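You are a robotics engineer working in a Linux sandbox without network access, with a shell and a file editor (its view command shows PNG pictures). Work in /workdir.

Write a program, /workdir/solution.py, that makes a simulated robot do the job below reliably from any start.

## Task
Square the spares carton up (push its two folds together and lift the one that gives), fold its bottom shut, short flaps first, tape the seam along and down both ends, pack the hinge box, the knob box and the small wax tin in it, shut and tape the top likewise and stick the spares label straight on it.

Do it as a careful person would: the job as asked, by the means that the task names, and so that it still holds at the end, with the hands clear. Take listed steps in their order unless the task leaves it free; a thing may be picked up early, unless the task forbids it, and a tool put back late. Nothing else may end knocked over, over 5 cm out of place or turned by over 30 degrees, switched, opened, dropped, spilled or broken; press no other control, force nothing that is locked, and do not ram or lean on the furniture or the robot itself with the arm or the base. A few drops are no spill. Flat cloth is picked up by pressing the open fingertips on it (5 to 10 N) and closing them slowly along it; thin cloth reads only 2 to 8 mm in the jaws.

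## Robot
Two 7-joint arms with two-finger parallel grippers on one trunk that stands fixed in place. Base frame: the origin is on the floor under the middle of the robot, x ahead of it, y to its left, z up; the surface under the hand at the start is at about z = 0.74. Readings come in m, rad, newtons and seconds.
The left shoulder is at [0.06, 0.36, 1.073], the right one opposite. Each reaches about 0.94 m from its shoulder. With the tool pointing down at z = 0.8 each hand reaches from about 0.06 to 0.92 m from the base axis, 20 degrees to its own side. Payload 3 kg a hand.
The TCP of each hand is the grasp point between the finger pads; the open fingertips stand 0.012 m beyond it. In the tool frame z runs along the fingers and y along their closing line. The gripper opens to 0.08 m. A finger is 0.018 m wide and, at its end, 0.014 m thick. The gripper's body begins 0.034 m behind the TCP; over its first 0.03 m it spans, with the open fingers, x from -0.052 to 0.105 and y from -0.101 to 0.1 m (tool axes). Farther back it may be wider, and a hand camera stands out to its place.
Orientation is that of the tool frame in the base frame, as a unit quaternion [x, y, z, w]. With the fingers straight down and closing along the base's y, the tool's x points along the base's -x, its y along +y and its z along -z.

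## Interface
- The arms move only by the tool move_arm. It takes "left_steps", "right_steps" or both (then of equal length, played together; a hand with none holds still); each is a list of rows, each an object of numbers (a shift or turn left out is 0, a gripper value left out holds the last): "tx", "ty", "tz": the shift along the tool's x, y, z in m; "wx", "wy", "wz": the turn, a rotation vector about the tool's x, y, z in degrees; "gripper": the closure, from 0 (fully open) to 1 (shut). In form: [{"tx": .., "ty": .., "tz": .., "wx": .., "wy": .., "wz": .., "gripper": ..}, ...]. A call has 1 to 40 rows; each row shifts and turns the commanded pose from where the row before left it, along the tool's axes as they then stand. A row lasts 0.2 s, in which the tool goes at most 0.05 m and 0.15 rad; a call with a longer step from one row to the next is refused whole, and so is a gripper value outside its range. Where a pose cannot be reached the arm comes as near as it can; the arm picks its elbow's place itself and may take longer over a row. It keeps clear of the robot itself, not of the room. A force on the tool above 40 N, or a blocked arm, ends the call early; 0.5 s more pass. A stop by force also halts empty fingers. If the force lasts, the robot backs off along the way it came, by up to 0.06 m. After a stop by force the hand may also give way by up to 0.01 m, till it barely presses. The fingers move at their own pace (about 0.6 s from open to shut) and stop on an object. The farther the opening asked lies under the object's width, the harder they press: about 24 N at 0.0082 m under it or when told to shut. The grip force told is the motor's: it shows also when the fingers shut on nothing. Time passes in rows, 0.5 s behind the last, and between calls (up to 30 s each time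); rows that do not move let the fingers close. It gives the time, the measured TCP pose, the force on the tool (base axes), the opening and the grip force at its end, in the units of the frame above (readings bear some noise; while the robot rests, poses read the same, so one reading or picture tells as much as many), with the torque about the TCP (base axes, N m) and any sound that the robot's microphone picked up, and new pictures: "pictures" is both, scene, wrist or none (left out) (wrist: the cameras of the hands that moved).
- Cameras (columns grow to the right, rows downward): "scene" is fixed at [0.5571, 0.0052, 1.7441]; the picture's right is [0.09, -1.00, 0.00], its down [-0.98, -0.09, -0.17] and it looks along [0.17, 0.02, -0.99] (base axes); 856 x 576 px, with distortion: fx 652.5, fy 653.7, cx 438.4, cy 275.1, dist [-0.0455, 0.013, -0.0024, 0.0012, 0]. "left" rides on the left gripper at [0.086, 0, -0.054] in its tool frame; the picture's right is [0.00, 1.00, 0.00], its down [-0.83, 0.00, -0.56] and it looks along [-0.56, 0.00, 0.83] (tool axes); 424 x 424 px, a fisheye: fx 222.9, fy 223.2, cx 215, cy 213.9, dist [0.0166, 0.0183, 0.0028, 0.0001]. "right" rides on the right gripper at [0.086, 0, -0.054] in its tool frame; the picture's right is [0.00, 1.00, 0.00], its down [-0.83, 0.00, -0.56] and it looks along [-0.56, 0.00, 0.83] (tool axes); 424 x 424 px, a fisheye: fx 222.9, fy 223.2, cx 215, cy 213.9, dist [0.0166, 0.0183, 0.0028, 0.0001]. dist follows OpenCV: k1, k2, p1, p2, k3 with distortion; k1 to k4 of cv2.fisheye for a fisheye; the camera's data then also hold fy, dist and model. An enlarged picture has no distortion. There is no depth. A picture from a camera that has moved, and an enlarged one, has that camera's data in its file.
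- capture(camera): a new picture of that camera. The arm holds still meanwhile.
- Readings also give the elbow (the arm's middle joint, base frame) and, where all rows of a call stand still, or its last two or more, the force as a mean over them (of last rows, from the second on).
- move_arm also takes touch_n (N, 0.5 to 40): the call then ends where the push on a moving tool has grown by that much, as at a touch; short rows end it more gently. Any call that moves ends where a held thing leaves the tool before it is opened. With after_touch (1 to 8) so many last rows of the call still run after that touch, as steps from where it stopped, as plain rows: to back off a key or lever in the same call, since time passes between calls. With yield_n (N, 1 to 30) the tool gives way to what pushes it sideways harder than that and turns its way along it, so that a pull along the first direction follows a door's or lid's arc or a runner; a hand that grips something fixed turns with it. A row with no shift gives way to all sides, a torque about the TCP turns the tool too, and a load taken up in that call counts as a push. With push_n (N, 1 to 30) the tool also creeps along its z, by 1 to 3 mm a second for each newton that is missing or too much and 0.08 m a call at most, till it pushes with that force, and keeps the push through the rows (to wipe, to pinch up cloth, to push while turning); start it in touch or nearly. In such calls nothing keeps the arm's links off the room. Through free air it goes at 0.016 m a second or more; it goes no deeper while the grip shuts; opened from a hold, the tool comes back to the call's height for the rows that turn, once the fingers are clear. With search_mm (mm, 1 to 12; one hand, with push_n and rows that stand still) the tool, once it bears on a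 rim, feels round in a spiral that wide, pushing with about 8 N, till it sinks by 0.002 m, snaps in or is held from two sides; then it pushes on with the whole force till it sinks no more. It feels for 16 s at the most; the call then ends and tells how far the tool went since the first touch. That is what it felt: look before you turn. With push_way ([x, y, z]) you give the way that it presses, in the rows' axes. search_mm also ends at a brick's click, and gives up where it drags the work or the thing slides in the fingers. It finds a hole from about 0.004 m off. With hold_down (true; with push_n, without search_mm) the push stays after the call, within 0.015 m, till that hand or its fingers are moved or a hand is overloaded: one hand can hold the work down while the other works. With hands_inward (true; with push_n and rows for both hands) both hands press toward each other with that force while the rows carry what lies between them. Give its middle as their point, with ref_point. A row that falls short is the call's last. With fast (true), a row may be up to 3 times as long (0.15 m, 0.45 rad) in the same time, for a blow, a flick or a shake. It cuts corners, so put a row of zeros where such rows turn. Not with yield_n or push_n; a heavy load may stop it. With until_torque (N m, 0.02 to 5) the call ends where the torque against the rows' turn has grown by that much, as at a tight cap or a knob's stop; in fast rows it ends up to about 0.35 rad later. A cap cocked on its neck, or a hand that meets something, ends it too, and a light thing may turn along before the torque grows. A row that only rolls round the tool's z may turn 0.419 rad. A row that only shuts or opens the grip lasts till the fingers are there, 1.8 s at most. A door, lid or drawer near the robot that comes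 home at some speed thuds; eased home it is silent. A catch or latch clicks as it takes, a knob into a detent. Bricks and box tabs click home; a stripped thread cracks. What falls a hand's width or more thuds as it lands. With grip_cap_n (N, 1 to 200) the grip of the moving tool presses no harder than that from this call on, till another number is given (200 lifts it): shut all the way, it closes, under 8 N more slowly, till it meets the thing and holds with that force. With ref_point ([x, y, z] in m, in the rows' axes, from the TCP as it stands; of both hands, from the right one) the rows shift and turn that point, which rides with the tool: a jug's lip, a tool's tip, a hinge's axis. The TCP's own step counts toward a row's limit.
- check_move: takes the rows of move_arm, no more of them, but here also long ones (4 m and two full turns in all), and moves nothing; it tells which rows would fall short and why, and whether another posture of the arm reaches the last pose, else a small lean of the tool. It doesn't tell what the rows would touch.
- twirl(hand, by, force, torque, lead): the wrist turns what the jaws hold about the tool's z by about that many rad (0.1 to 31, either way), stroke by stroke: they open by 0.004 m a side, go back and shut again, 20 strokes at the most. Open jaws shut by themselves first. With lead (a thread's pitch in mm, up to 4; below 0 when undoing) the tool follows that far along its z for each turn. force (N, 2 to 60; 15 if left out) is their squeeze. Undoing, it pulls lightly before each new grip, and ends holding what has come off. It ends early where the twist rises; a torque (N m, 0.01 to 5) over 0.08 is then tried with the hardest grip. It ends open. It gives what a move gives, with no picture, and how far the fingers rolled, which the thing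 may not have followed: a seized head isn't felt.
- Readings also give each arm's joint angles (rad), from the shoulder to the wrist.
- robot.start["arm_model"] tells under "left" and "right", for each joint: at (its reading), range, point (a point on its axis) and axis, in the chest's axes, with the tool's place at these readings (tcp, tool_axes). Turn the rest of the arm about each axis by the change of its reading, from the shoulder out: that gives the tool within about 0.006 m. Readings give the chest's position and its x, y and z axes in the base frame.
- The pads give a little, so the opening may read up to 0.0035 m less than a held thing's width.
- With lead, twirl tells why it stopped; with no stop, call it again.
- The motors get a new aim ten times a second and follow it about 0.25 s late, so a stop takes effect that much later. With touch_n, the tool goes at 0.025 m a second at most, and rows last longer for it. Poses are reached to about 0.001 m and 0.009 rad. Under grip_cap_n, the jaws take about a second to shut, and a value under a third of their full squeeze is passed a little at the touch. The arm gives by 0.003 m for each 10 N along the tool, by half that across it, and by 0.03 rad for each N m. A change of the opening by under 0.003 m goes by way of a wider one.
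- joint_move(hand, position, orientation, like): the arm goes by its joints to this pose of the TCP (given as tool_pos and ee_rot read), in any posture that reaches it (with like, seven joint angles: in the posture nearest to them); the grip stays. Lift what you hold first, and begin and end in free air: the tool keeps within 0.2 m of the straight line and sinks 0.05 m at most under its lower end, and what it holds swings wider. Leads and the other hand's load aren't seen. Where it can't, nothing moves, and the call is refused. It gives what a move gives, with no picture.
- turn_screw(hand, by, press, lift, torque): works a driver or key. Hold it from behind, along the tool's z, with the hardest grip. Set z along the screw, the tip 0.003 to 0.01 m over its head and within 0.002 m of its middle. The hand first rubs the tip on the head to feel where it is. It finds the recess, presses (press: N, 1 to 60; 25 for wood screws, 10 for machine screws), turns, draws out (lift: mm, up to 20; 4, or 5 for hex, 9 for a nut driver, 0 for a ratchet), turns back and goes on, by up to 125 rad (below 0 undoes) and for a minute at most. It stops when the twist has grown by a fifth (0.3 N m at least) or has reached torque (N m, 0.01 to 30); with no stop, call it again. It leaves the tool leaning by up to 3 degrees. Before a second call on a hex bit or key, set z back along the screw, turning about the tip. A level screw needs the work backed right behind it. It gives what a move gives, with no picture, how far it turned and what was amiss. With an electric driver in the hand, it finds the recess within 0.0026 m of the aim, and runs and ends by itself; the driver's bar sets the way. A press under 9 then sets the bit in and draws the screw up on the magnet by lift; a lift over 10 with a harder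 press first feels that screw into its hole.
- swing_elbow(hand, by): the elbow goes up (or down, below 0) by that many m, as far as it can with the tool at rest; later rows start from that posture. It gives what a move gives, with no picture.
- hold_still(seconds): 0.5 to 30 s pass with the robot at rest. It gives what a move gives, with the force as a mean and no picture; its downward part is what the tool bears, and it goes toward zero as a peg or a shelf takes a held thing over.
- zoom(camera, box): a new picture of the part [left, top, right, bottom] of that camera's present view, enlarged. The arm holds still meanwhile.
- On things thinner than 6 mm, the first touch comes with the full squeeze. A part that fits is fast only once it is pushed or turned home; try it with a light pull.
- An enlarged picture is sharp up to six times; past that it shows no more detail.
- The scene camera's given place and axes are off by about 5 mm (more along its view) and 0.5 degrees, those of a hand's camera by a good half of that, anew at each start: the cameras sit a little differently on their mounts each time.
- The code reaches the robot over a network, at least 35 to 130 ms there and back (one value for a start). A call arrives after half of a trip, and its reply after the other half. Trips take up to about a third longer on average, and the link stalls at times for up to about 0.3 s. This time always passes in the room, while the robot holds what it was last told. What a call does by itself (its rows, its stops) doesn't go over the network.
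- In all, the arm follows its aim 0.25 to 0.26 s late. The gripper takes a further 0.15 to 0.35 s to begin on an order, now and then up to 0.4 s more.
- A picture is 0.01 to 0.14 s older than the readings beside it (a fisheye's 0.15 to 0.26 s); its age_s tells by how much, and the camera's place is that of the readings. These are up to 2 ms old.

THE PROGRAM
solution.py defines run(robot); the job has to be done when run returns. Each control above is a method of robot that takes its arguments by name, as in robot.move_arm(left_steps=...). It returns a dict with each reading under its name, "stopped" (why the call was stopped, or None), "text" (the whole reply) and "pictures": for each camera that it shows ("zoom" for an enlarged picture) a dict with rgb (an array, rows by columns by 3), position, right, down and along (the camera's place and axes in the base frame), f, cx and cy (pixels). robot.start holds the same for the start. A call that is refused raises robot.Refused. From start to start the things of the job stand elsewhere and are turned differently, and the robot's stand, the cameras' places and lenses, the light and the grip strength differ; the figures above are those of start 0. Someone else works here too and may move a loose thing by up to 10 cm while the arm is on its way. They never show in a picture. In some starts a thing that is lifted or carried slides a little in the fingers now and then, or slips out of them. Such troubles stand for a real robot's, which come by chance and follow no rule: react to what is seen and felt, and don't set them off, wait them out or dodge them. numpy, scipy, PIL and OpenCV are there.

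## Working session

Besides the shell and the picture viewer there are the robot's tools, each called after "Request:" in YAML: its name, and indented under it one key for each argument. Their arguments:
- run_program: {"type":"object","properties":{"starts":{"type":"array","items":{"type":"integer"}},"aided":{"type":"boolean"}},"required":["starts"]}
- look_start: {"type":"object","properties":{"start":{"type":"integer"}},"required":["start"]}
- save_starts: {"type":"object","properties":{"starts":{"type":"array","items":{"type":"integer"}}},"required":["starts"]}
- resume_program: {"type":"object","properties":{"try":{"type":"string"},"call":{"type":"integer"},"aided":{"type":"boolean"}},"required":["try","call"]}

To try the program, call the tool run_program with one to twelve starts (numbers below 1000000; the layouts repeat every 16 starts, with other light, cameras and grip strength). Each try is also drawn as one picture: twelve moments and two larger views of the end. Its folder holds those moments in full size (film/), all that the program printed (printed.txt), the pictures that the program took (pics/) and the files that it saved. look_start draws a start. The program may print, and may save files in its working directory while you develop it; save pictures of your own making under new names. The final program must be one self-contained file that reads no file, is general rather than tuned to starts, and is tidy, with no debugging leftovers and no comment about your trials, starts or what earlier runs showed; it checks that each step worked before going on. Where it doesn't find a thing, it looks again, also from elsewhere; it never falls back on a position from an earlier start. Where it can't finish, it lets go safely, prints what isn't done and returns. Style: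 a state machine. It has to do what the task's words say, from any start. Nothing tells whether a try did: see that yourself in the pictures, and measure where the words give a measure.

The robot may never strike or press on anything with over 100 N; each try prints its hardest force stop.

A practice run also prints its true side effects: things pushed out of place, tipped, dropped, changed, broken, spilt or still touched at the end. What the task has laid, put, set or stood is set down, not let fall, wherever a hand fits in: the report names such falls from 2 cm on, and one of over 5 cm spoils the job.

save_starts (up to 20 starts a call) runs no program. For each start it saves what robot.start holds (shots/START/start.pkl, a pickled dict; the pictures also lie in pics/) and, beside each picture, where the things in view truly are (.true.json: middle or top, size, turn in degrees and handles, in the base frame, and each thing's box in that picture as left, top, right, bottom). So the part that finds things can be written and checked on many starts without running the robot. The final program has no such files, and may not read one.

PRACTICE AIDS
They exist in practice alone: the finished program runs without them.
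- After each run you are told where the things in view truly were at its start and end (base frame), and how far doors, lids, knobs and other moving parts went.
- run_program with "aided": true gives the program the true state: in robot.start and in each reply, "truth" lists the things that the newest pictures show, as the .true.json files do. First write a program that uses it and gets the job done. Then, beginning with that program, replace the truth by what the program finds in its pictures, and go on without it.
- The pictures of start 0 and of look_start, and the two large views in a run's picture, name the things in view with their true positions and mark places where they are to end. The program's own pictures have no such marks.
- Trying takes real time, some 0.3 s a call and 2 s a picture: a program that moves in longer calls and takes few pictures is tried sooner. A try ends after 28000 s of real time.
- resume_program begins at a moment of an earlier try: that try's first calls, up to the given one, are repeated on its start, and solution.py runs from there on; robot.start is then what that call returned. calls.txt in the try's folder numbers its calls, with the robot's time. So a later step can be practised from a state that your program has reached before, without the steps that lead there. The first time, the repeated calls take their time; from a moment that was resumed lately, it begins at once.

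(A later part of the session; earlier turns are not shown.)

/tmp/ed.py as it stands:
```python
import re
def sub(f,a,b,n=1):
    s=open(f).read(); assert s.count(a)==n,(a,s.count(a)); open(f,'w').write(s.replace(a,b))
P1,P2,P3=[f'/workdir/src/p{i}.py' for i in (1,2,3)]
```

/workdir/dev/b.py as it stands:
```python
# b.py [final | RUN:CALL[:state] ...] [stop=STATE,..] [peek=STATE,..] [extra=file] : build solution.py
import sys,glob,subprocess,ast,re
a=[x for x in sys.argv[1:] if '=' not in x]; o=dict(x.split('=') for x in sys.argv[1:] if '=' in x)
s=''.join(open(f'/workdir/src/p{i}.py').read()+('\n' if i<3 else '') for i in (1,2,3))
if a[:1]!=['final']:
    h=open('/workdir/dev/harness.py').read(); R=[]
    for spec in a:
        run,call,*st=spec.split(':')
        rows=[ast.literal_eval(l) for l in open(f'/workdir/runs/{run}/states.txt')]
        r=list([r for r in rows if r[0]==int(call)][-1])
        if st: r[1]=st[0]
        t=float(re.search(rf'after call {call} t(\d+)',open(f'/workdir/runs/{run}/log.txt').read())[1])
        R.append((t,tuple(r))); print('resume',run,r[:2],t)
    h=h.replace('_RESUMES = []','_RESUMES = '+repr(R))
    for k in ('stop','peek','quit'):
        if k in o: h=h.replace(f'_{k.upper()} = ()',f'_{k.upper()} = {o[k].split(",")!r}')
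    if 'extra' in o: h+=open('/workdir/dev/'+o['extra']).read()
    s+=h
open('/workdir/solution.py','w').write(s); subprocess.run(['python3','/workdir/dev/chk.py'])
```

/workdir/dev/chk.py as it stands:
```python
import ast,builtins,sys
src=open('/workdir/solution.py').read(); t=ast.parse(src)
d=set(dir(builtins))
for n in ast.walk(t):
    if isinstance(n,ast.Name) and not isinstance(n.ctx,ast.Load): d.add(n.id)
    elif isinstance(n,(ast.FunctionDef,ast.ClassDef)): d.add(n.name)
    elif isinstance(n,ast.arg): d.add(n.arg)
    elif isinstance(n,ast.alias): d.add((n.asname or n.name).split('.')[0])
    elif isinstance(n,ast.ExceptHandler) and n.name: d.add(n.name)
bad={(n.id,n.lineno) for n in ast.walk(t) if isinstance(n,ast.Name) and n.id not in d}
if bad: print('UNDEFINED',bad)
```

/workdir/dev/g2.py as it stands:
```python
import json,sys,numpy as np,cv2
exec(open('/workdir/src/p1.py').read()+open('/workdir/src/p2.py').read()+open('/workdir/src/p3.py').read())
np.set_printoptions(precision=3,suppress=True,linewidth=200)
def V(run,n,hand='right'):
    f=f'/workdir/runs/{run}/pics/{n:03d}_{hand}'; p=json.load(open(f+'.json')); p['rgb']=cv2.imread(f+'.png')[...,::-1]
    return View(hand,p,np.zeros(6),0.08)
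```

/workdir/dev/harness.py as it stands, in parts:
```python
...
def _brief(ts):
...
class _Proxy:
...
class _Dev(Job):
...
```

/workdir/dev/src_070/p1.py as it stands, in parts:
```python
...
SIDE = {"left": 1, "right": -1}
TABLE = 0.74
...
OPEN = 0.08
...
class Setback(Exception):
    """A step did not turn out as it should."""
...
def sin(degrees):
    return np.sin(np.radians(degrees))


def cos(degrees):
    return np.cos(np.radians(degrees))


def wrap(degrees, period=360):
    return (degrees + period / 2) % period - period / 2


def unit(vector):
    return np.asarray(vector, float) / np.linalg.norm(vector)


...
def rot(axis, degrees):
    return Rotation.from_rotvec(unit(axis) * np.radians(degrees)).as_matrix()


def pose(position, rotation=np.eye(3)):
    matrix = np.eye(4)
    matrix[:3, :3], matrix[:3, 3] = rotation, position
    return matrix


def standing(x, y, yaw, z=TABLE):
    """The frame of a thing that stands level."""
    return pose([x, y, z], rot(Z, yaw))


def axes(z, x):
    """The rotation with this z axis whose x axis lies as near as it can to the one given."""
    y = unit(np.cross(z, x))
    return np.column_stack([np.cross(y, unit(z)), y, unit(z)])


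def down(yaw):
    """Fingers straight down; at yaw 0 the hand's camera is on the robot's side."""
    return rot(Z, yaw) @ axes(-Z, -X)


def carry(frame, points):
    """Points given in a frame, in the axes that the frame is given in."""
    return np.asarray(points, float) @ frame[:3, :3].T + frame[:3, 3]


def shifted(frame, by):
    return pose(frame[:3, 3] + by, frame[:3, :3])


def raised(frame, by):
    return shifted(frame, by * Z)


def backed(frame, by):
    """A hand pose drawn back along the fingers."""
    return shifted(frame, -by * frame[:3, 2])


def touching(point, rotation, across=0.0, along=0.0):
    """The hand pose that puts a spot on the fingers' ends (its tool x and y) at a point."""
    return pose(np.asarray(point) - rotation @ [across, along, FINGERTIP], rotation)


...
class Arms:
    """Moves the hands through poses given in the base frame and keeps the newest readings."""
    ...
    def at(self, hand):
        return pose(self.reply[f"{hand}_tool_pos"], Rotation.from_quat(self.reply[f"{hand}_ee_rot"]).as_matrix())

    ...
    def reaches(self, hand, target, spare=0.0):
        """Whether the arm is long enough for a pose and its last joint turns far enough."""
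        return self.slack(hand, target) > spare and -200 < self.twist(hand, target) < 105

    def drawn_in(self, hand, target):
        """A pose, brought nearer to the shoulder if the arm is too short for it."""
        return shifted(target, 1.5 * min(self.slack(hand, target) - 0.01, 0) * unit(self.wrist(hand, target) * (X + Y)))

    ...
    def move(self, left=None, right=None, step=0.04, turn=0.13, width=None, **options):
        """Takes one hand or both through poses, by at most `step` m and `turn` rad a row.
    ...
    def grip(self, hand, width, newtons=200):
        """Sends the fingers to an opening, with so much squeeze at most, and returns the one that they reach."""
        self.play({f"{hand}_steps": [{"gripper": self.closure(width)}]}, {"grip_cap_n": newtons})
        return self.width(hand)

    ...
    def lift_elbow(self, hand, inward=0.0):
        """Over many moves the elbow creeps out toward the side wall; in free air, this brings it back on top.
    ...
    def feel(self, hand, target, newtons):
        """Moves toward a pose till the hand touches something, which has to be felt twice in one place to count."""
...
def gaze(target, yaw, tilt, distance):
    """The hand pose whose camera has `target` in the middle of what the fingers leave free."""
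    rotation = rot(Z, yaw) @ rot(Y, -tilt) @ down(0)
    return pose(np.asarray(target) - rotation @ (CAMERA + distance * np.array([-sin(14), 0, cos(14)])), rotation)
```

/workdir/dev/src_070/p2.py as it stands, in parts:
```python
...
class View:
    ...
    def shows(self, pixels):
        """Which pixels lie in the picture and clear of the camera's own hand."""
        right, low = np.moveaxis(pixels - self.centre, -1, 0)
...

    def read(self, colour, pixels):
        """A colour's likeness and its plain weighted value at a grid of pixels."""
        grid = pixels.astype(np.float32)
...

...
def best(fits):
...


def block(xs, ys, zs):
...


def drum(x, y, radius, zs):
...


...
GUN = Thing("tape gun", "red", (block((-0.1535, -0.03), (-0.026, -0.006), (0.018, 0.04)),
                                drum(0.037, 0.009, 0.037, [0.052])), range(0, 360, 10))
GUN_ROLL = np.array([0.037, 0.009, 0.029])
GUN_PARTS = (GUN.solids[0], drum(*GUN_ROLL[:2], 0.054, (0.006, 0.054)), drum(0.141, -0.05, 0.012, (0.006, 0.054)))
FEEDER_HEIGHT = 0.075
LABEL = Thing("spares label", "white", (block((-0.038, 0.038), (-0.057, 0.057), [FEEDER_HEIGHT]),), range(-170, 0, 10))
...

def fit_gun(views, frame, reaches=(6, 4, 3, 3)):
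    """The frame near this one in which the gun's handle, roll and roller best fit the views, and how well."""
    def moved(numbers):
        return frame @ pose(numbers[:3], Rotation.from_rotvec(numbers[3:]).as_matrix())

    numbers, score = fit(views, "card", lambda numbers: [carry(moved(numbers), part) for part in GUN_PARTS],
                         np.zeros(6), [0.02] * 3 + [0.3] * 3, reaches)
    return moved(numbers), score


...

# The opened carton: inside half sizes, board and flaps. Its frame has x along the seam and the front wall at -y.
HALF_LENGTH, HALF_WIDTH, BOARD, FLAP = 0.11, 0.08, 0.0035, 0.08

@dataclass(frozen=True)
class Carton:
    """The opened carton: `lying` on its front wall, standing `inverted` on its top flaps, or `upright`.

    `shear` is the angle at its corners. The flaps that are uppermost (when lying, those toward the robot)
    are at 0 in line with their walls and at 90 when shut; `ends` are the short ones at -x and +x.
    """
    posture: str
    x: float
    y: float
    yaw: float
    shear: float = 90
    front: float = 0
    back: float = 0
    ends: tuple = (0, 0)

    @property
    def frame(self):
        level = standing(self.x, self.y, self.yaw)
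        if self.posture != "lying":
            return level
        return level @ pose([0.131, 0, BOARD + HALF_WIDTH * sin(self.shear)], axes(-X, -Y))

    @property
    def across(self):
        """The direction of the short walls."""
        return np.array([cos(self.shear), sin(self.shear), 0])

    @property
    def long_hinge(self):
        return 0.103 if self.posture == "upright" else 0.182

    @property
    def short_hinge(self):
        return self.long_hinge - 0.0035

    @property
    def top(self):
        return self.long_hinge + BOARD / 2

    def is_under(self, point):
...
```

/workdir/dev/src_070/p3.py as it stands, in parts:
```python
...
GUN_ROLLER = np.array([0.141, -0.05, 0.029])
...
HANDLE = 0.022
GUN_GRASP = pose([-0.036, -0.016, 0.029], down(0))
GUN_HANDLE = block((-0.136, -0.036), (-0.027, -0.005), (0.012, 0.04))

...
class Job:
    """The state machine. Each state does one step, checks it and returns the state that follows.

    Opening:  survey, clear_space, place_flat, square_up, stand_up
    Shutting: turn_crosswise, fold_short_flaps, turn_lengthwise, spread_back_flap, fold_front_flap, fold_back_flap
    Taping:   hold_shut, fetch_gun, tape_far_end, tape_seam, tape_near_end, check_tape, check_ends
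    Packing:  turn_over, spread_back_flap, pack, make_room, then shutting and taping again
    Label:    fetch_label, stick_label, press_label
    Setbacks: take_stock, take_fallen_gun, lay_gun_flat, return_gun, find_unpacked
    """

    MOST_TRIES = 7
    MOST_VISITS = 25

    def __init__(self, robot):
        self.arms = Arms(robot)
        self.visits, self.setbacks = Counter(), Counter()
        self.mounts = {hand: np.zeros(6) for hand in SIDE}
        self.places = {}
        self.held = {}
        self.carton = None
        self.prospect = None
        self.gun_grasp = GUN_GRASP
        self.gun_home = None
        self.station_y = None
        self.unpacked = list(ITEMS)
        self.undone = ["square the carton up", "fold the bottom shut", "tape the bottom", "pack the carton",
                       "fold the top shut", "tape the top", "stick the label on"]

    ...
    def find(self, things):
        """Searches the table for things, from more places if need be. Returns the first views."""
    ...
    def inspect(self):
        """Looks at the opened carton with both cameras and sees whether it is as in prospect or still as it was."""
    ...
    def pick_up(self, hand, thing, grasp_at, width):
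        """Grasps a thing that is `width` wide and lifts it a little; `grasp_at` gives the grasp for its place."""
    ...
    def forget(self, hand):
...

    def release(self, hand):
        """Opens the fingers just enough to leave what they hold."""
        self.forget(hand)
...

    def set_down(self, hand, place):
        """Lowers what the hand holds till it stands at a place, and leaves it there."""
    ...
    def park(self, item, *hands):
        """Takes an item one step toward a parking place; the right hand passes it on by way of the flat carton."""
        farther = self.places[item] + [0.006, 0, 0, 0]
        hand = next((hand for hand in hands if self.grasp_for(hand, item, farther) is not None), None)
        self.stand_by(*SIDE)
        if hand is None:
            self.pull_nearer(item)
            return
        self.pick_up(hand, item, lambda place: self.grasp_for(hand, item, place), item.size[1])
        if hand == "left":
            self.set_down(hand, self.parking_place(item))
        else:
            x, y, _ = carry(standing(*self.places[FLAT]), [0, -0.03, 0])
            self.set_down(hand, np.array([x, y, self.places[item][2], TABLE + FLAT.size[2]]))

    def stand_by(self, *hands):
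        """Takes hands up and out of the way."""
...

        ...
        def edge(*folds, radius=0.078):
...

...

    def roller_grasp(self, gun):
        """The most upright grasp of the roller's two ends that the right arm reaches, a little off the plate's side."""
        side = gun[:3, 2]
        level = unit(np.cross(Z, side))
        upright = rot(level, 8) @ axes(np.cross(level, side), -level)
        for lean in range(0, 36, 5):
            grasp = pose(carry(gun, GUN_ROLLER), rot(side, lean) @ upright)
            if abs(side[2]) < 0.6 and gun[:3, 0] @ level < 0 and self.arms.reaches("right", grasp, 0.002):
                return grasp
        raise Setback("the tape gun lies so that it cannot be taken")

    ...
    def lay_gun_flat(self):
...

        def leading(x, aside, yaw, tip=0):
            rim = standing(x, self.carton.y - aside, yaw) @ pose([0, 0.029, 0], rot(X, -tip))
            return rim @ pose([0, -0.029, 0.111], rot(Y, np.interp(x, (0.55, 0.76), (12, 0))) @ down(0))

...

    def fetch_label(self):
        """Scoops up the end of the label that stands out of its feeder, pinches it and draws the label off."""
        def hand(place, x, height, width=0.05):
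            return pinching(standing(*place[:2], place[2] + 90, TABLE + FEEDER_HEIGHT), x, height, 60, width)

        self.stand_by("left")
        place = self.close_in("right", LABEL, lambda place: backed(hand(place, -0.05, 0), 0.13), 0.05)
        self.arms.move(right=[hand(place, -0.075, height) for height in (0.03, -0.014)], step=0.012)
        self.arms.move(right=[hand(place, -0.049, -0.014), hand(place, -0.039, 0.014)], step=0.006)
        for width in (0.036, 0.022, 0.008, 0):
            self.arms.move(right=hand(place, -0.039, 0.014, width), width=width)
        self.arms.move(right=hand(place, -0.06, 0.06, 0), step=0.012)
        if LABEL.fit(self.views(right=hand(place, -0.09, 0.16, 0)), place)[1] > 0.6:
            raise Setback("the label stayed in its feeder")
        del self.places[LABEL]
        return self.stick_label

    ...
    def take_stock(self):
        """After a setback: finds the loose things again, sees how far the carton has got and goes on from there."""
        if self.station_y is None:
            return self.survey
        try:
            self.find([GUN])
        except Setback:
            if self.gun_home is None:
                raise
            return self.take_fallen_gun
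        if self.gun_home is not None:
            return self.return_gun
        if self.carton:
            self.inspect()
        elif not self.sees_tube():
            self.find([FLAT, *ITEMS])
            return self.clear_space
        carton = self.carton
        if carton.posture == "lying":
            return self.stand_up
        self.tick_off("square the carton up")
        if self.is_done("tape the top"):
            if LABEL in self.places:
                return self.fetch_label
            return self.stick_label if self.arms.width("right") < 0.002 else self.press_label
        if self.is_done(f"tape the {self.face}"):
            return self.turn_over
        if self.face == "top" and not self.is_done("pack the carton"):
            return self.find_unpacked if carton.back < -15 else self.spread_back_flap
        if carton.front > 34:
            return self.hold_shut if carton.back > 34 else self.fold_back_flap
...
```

View /workdir/pics/m.png

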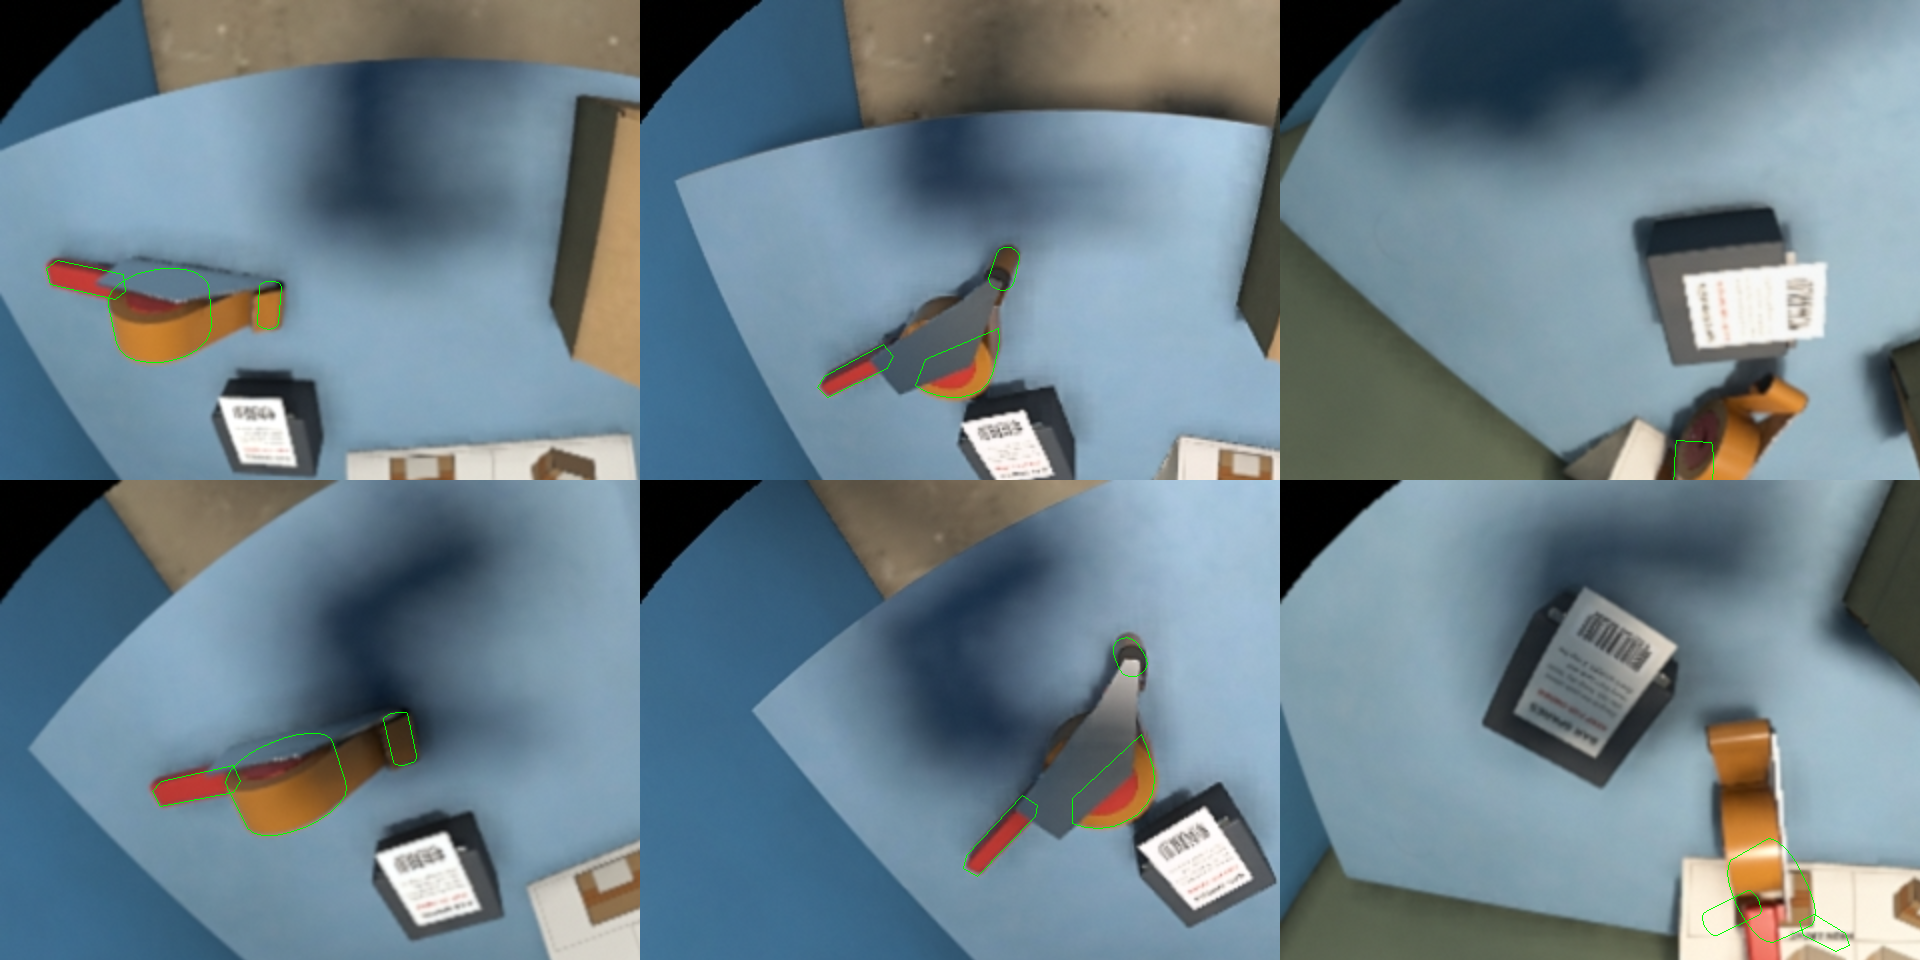

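```bash
cd /workdir && cat > /tmp/e1.py <<'E'
exec(open('/tmp/ed.py').read())
s=open(P2).read()
a=s.index('def fit_gun('); b=s.index('# The opened carton: inside')
s=s[:a]+'''@dataclass(frozen=True)
class FallenGun:
    """The tape gun with its roll at x and y, standing on edge (`spin` 90 or -90) or lying plate up (180)."""
    spin: float
    x: float
    y: float
    yaw: float
    pitch: float

    @property
    def frame(self):
        height = 0.029 if self.spin == 180 else ROLL_RADIUS
        roll = standing(self.x, self.y, self.yaw) @ pose(height * Z, rot(Y, -self.pitch) @ rot(X, self.spin))
        return roll @ pose(-GUN_ROLL)

    def solids(self):
        """Handle, roll and roller, as far as the plate leaves them free."""
        frame = self.frame
        handle, roll, roller = GUN_PARTS
        return [carry(frame, part) for part in (handle, roll[roll[:, 1] > 0.02] if self.spin == 180 else roll, roller)]

    def fit(self, views, reaches=(8, 6, 4, 3, 3)):
        """The gun that best fits the views, starting from this one, and how well it fits."""
        guess, spread = [self.x, self.y, self.yaw, self.pitch], [0.02, 0.02, 10, 0.1 if self.spin == 180 else 8]
        numbers, score = fit(views, "card", lambda numbers: FallenGun(self.spin, *numbers).solids(),
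                             guess, spread, reaches)
        return FallenGun(self.spin, *numbers), score

    @staticmethod
    def search(views):
        """The best fit anywhere. The handle is where the most views show red."""
        grid = block(np.arange(0.45, 1.1, 0.008), np.arange(-0.85, 0.3, 0.008), TABLE + np.linspace(0.01, 0.2, 25))
        pixels = [view.pixels(grid.reshape(-1, 25, 3)) for view in views]
        votes = sum(view.shows(at) & (view.read("red", at)[0] > 0.6) for view, at in zip(views, pixels)).ravel()
        middle = np.median(grid[votes >= np.sort(votes)[-40]], 0)
        guesses = (FallenGun(spin, *(middle + rot(Z, yaw) @ [ahead, 0, 0])[:2], yaw, pitch)
                   for spin, pitch in ((90, 8), (-90, 20), (-90, -25), (180, 0))
                   for yaw in range(0, 360, 20) for ahead in (0.02, 0.08, 0.13))
        return best(guess.fit(views, (14, 10, 6, 4)) for guess in guesses)[0].fit(views)


'''+s[b:]
open(P2,'w').write(s)
sub(P2,'''GUN_PARTS = (GUN.solids[0], drum(*GUN_ROLL[:2], 0.054, (0.006, 0.054)), drum(0.141, -0.05, 0.012, (0.006, 0.054)))
''','''ROLL_RADIUS = 0.054
GUN_PARTS = (block((-0.15, -0.04), (-0.026, -0.006), (0.018, 0.04)),
             drum(*GUN_ROLL[:2], ROLL_RADIUS, (0.006, 0.054)), drum(0.141, -0.05, 0.012, (0.006, 0.054)))
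''')
s=open(P3).read()
a=s.index('    def roller_grasp('); b=s.index('        def leading(')
s=s[:a]+'''    def find_fallen_gun(self):
        """Looks for a gun that has not landed on its plate, near its place and then beyond the carton."""
        self.inspect()
        self.stand_by(*SIDE)
        for spots in (((0.62, 0.33, 0), (0.74, 0.42, 70), (0.8, 0.33, 20)),
                      ((0.75, 0.25, 10), (0.88, 0.27, 60), (0.92, 0.15, 15))):
            views = [self.views(right=gaze([x, self.carton.y - aside, TABLE], yaw, 16, 0.45), width=OPEN)[0]
                     for x, aside, yaw in spots]
            self.fallen_gun, score = FallenGun.search(views)
            if score > 0.4 and self.fallen_gun.spin == 180:
                return self.turn_gun_over
            if score > 0.4:
                return self.drag_gun_out if self.roll_grasp(self.fallen_gun) is None else self.tip_gun_flat
        raise Setback("the tape gun is not to be seen")

    def first_reached(self, grasps):
        """The first of some grasps that the right arm reaches, or None."""
        return next((grasp for grasp in grasps if self.arms.reaches("right", grasp, 0.002)), None)

    def end_grasp(self, gun):
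        """A grasp of the handle's end."""
        return self.first_reached(pose(carry(gun.frame, GUN_END), rot(Z, gun.yaw + turn) @ rot(Y, lean) @ down(0))
                                  for lean in (3, 12, -12, 25) for turn in (180, 0) if lean * (turn - 90) > 0 or lean == 3)

    def roll_grasp(self, gun):
        """A grasp of the top of the roll."""
        return self.first_reached(backed(pose(carry(gun.frame, GUN_ROLL), down(gun.yaw + turn) @ rot(Y, lean)), 0.034)
                                  for lean in (0, 15, -15) for turn in (0, 180))

    def roller_grasp(self, gun):
        """A grasp of the roller's two ends, a little off the plate's side."""
        turns = (rot(Z, gun.yaw) @ rot(Y, lean) @ rot(X, -8) @ down(180) for lean in range(0, 36, 5) if gun.spin < 0)
        return self.first_reached(pose(carry(gun.frame, GUN_ROLLER), turn) for turn in turns)

    def take_fallen_gun(self, grasp_of, width, newtons=200):
        """Looks at the fallen gun from close by and grasps a part that is `width` wide. Returns the grasp."""
        def grasp_or_stop():
            if (grasp := grasp_of(self.fallen_gun)) is None:
                raise Setback("the tape gun lies so that it cannot be taken")
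            return grasp

        arms = self.arms
        views = []
        for distance in (0.22, 0.12):
            views += self.views(right=arms.drawn_in("right", backed(grasp_or_stop(), distance)))
            self.fallen_gun = self.fallen_gun.fit(views)[0]
        grasp = grasp_or_stop()
        arms.move(right=backed(grasp, 0.045), step=0.025, width=min(width + 0.032, OPEN))
        if arms.move(right=grasp, step=0.01, touch_n=6) or arms.grip("right", 0, newtons) < width - 0.004:
            arms.grip("right", OPEN)
            raise Setback("the fingers missed the tape gun")
        return grasp

    def turn_gun_over(self):
        """Lifts the gun by the handle's end, so lightly that it swings down, and lays it down the other way round."""
        arms, home = self.arms, standing(*self.gun_home)
        grasp = self.take_fallen_gun(self.end_grasp, HANDLE, 10)
        ahead = self.fallen_gun.frame[:3, 0]
        upright = down(0 if grasp[:3, 0] @ ahead > 0 else 180)

        def laying(slope, lean):
            nose = np.array([0.15, 0, 0])
            return home @ pose(nose + rot(Y, slope) @ (GUN_END - nose), rot(Y, -lean) @ upright)

        self.held["right"] = GUN, pose(GUN_END, upright)
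        arms.move(right=[arms.drawn_in("right", shifted(grasp, forward * ahead + up * Z))
                         for forward, up in ((0.03, 0.12), (0.1, 0.22), (0.16, 0.29), (0.16, 0.36))], step=0.012)
        if arms.grip("right", 0) < HANDLE - 0.006:
            raise Setback("the gun has slipped out")
        arms.move(right=[raised(laying(78, 0), 0.11), raised(laying(78, 40), 0.06)], step=0.02, turn=0.1)
        arms.move(right=[laying(*step) for step in ((78, 40), (60, 40), (40, 30), (20, 15), (0.5, 3))], step=0.01)
        self.release("right")
        arms.move(right=backed(arms.at("right"), 0.09), step=0.025)
        return self.take_stock

    def tip_gun_flat(self):
        """Carries the gun by the top of its roll to its place and tips it toward the robot, onto its plate."""
        arms = self.arms
        grasp = self.take_fallen_gun(self.roll_grasp, 0.048)
        gun = self.fallen_gun
        rim = standing(*self.gun_home + [0, 0, 90 - gun.spin, 0]) @ pose(GUN_ROLL * (X + Y) - sin(gun.spin) * 0.054 * Y)
        upright = down(0 if grasp[:3, 0] @ gun.frame[:3, 0] < 0 else 180)

        def tipped(angle):
            return rim @ pose(0 * Z, rot(X, -angle * sin(gun.spin))) @ pose([0, -0.027 * sin(gun.spin), 0.088], upright)

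        self.held["right"] = GUN, np.linalg.inv(standing(*self.places[GUN])) @ tipped(0)
        arms.move(right=raised(grasp, 0.12), step=0.012)
        arms.move(right=[raised(tipped(0), 0.12), raised(tipped(0), 0.02)], step=0.02, turn=0.1)
        arms.move(right=[tipped(angle) for angle in (0, 18, 36, 54)], step=0.005, turn=0.06)
        self.forget("right")
        arms.grip("right", OPEN)
        arms.move(right=backed(arms.at("right"), 0.045), step=0.004)
        arms.move(right=[raised(arms.at("right"), 0.1), raised(tipped(0), 0.18)])
        arms.lift_elbow("right")
        return self.take_stock

    def drag_gun_out(self):
        """Draws a gun of which only the roller is in reach round the carton, and tips it flat at the table's edge.

        The roller is too smooth to lift it by, so the roll stays on the table all the way.
        """
        arms = self.arms
        self.take_fallen_gun(self.roller_grasp, 0.049)

'''+s[b:]
open(P3,'w').write(s)
sub(P3,'''        self.stand_by(*SIDE)
        self.pick_up("right", GUN, lambda place: standing(*place) @ grasp, HANDLE)
        if abs(wrap(self.places[GUN][2] - self.gun_home[2])) > 45:
            self.arms.move(right=raised(self.arms.at("right"), 0.06), step=0.012)
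        self.set_down("right", self.gun_home)
        self.gun_home = None
''','''        x, y, yaw, _ = self.places[GUN] - self.gun_home
        if np.hypot(x, y) > 0.018 or abs(wrap(yaw)) > 10:
            self.stand_by(*SIDE)
            self.pick_up("right", GUN, lambda place: standing(*place) @ grasp, HANDLE)
            if abs(wrap(yaw)) > 45:
                self.arms.move(right=raised(self.arms.at("right"), 0.06), step=0.012)
            self.set_down("right", self.gun_home)
        self.gun_home = None
''')
sub(P3,'GUN_HANDLE = block','GUN_END = np.array([-0.128, -0.016, 0.029])\nGUN_HANDLE = block')
sub(P3,'        self.gun_home = None\n        self.station_y','        self.gun_home = None\n        self.fallen_gun = None\n        self.label_taken = False\n        self.station_y')
sub(P3,'take_stock, take_fallen_gun, lay_gun_flat, return_gun, find_unpacked','take_stock, find_unpacked, find_fallen_gun, turn_gun_over, tip_gun_flat, drag_gun_out, return_gun')
sub(P3,'''            self.find([GUN])
''','''            views = self.find([GUN])
''')
sub(P3,'return self.take_fallen_gun\n','return self.find_fallen_gun\n')
sub(P3,'if LABEL in self.places:','if not self.label_taken or self.sees_label_in_feeder(views):')
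sub(P3,'''    def fetch_label(self):
        """Scoops up the end of the label that stands out of its feeder, pinches it and draws the label off."""
''','''    def sees_label_in_feeder(self, views):
        """Whether the label lies where it did, or pushed farther in."""
        x, y, yaw, z = self.places[LABEL]
        return any(LABEL.fit(views, [x - by * sin(yaw), y + by * cos(yaw), yaw, z])[1] > 0.55 for by in (0, 0.012, 0.024))

    def fetch_label(self):
        """Scoops up the end of the label that stands out of its feeder, pinches it and draws the label off.

        After a miss less of it may stand out, so the finger then rises nearer to its end.
        """
''')
sub(P3,'''        self.arms.move(right=[hand(place, -0.049, -0.014), hand(place, -0.039, 0.014)], step=0.006)
''','''        rise = -0.051 if self.visits["fetch_label", len(self.undone)] > 1 else -0.043
        scoop = ((min(rise, -0.049), -0.014), (rise, 0.003), (-0.039, 0.014))
        self.arms.move(right=[hand(place, *spot) for spot in scoop], step=0.006)
''')
sub(P3,'if LABEL.fit(self.views(right=hand(place, -0.09, 0.16, 0)), place)[1] > 0.6:','if self.sees_label_in_feeder(self.views(right=hand(place, -0.09, 0.16, 0))):')
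sub(P3,'        del self.places[LABEL]\n','        self.label_taken = True\n')
E
python3 /tmp/e1.py; grep -n "LABEL" src/p3.py; cat > /tmp/a.py <<'E'
exec(open('/workdir/dev/g2.py').read())
import time,glob
for run,ns in (('070_start337',(477,479,481)),('070_start337',(489,491,493)),('070_start342',(516,518,520)),('070_start342',(527,529,531)),('069_start325',(185,188,190))):
    t=time.time(); g,s=FallenGun.search([V(run,n) for n in ns]); print(run,g.spin,np.array([g.x,g.y,g.yaw,g.pitch]),round(s,2),carry(g.frame,GUN_ROLLER),round(time.time()-t,1))
g2,s=g.fit([V(run,192)]); print(carry(g2.frame,GUN_ROLLER),s)
gun=g.frame; side=gun[:3,2]; level=unit(np.cross(Z,side)); up=rot(level,8)@axes(np.cross(level,side),-level)
print(rot(side,20)@up); print(rot(Z,g.yaw)@rot(Y,20)@rot(X,-8)@down(180))
p,s=LABEL.fit([V('070_start343',363)],[0.825,-0.278,-61,TABLE]); print(p,s)
for n in (373,412):
    print([ (lambda r:(r[0][:2],round(r[1],2)))(LABEL.fit([V('070_start343',n)],[p[0]-b*sin(p[2]),p[1]+b*cos(p[2]),p[2],TABLE])) for b in (0,.012,.024)])
for st,p in ((336,(.828,-.288,-80)),(338,(.787,-.238,-95)),(339,(.815,-.4,-90)),(340,(.844,-.282,-99)),(341,(.84,-.263,-113)),(344,(.874,-.389,-94)),(345,(.815,-.3,-90)),(346,(.786,-.421,-72)),(347,(.815,-.4,-90))):
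    n=int(sorted(glob.glob(f'/workdir/runs/070_start{st}/pics/*right.png'))[-2][-13:-10])
    print(st,[round(LABEL.fit([V(f'070_start{st}',n)],[p[0]-b*sin(p[2]),p[1]+b*cos(p[2]),p[2],TABLE])[1],2) for b in (0,.012,.024)])
E
python3 /tmp/a.py
```

```text
403:        views = self.find([FLAT, GUN, LABEL, *ITEMS])
416:        feeder = carry(standing(*self.places[LABEL]), block((-0.06, 0.06), (-0.03, 0.085), [0]))[:, 1]
1076:        x, y, yaw, z = self.places[LABEL]
1077:        return any(LABEL.fit(views, [x - by * sin(yaw), y + by * cos(yaw), yaw, z])[1] > 0.55 for by in (0, 0.012, 0.024))
1088:        place = self.close_in("right", LABEL, lambda place: backed(hand(place, -0.05, 0), 0.13), 0.05)
1140:        place, score = replace(LABEL, colour="white on card").fit(views, expected)
070_start337 90 [ 0.723 -0.542 74.485  6.77 ] 0.53 [ 0.752 -0.436  0.748] 3.3
070_start337 90 [ 0.724 -0.541 76.997  9.938] 0.43 [ 0.749 -0.431  0.754] 3.2
070_start342 180 [  0.799  -0.397 113.668   0.011] 0.49 [ 0.703 -0.325  0.769] 3.1
070_start342 180 [  0.798  -0.399 113.333  -0.001] 0.52 [ 0.702 -0.326  0.769] 3.2
069_start325 90 [  0.978  -0.092 203.913  33.858] 0.6 [ 0.869 -0.141  0.803] 3.1
[ 0.867 -0.142  0.805] 0.5766423357664233
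[[ 0.859  0.445 -0.253]
 [ 0.381 -0.886 -0.265]
 [-0.342  0.131 -0.931]]
[[-0.859 -0.445  0.253]
 [-0.381  0.886  0.265]
 [-0.342  0.131 -0.931]]
[  0.823  -0.274 -60.818   0.74 ] 1.0
[(array([ 0.822, -0.276]), np.float64(0.62)), (array([ 0.836, -0.268]), np.float64(1.0)), (array([ 0.836, -0.268]), np.float64(1.0))]
[(array([ 0.844, -0.272]), np.float64(1.0)), (array([ 0.844, -0.271]), np.float64(1.0)), (array([ 0.844, -0.271]), np.float64(1.0))]
336 [np.float64(0.0), np.float64(0.24), np.float64(0.24)]
338 [np.float64(0.01), np.float64(0.22), np.float64(0.22)]
339 [np.float64(0.01), np.float64(0.23), np.float64(0.24)]
340 [np.float64(0.01), np.float64(0.16), np.float64(0.14)]
341 [np.float64(0.02), np.float64(0.02), np.float64(0.02)]
344 [np.float64(0.0), np.float64(0.01), np.float64(0.03)]
345 [np.float64(0.01), np.float64(0.01), np.float64(0.19)]
346 [np.float64(0.01), np.float64(0.01), np.float64(0.23)]
347 [np.float64(0.01), np.float64(0.2), np.float64(0.18)]
```

```bash
cd /workdir && cat > /tmp/e2.py <<'E'
exec(open('/tmp/ed.py').read())
sub(P2,'''        return FallenGun(self.spin, *numbers), score
''','''        gun = FallenGun(self.spin, *numbers)
        return gun, score * (np.concatenate(gun.solids())[:, 2].min() > TABLE - 0.015)
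''')
sub(P3,'rot(X, -8) @ down(180) for','rot(X, -8) @ down(0) for')
sub(P3,'''        return self.first_reached(pose(carry(gun.frame, GUN_END), rot(Z, gun.yaw + turn) @ rot(Y, lean) @ down(0))
                                  for lean in (3, 12, -12, 25) for turn in (180, 0) if lean * (turn - 90) > 0 or lean == 3)
''','''        return self.first_reached(pose(carry(gun.frame, GUN_END), rot(Z, gun.yaw) @ rot(Y, -lean) @ down(turn))
                                  for lean, turn in ((4, 180), (0, 0), (20, 180), (20, 0), (-20, 0)))
''')
sub(P3,'''        x, y, yaw, z = self.places[LABEL]
        return any(LABEL.fit(views, [x - by * sin(yaw), y + by * cos(yaw), yaw, z])[1] > 0.55 for by in (0, 0.012, 0.024))
''','''        place = self.places[LABEL]
        middles = carry(standing(*place), block([0], (0, 0.012, 0.024), [0]))
        return any(LABEL.fit(views, [*middle[:2], *place[2:]])[1] > 0.55 for middle in middles)
''')
sub(P3,'''        rim = standing(*self.gun_home + [0, 0, 90 - gun.spin, 0]) @ pose(GUN_ROLL * (X + Y) - sin(gun.spin) * 0.054 * Y)
''','''        side = sin(gun.spin)
        rim = standing(*self.gun_home + [0, 0, 90 - gun.spin, 0]) @ pose(GUN_ROLL * (X + Y) - side * ROLL_RADIUS * Y)
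''')
sub(P3,'rot(X, -angle * sin(gun.spin))) @ pose([0, -0.027 * sin(gun.spin), 0.088], upright)','rot(X, -side * angle)) @ pose([0, -0.027 * side, ROLL_RADIUS + 0.034], upright)')
E
python3 /tmp/e2.py; awk 'length>120' src/*.py
cat > dev/x15.py <<'E'

_WATCH += ["red tape gun", "spares label"]
_v0 = Job.views
def _views(s, *a, **k):
    r = _v0(s, *a, **k)
    print('    T ' + _brief(s.arms.reply.get('truth') or []), file=_log)
    return r
Job.views = _views
_play = Arms.play
def play(s, steps, options):
    if s.robot.state not in ('turn_gun_over', 'tip_gun_flat', 'fetch_label') or 'right_steps' not in steps or 'pictures' in options or 'left_steps' in steps: return _play(s, steps, options)
    try: return _play(s, steps, dict(options, pictures='wrist'))
    finally: print('    T ' + _brief([t for t in s.reply.get('truth') or [] if 'carton' not in t['name']]), file=_log)
Arms.play = play
def run(robot):
    p = _Proxy(robot); job = _Dev(p); arms = job.arms
    yaw = round([t for t in robot.start['truth'] if t['name'] == 'spares label'][0]['yaw'])
    mode = {-94: 'e+', -113: 'e-', -75: 'up', -61: 'label', -80: 'pushed'}[yaw]
    def setup():
        job.find([GUN, LABEL])
        home = job.places[GUN]; job.station_y = home[1] + 0.4
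        job.carton = Carton("upright", 0.64, home[1] + 0.4, 0); job.inspect = lambda: None
        if mode in ('label', 'pushed'):
            if mode == 'pushed':
                pl = job.places[LABEL]; F = standing(*pl[:2], pl[2] + 90, TABLE + FEEDER_HEIGHT)
                arms.move(right=[F @ touching([x, 0, h], down(0), across=-0.009) for x, h in ((-0.075, 0.1), (-0.075, -0.008))], width=0, step=0.02)
                arms.move(right=[F @ touching([x, 0, h], down(0), across=-0.009) for x, h in ((-0.044, -0.008), (-0.08, -0.008), (-0.08, 0.1))], step=0.006)
            return job.fetch_label
        job.gun_home = home
        if mode == 'up':
            g = standing(*home) @ pose(GUN_END, down(0)); job.fallen_gun = FallenGun(180, 0, 0, home[2], 0)
            def take(*a):
                arms.move(right=[raised(g, 0.1), g], step=0.02); arms.grip('right', 0, 10); return g
            job.take_fallen_gun = take; job.gun_home = home + [-0.03, 0, 25, 0]
            job.turn_gun_over(); del job.take_fallen_gun; job.gun_home = home
        else:
            job.pick_up("right", GUN, lambda place: standing(*place) @ GUN_GRASP, HANDLE)
            y, h = (-90, 0.024) if mode == 'e+' else (90, 0.081)
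            at = lambda a, z: pose([0.533, home[1] + (0.04 if y < 0 else -0.04), TABLE + z], rot(Y, -a) @ down(y) @ rot(Z, 6 * (a > 80) * (y < 0) * -1 * -1 * 0))
            arms.move(right=[at(0, 0.2), at(45, 0.2), at(89, 0.15)], step=0.02)
            arms.feel('right', at(89, h), 3)
            job.forget('right'); arms.grip('right', 0.03); arms.move(right=backed(arms.at('right'), 0.06), step=0.006)
            arms.move(right=[raised(arms.at('right'), 0.2), at(0, 0.3)]); arms.lift_elbow('right')
        return take_stock
    def take_stock():
        if mode in ('label', 'pushed'): return job.fetch_label if job.visits['fetch_label', 7] < 3 else None
        try: job.find([GUN])
        except Setback: return job.find_fallen_gun if job.visits['find_fallen_gun', 7] < 2 else None
        return job.return_gun if job.gun_home is not None else None
    def stick_label(): return None
    job.survey, job.take_stock, job.stick_label = setup, take_stock, stick_label
    job.run()
E
python3 dev/b.py extra=x15.py
```

```text
(no output)
```

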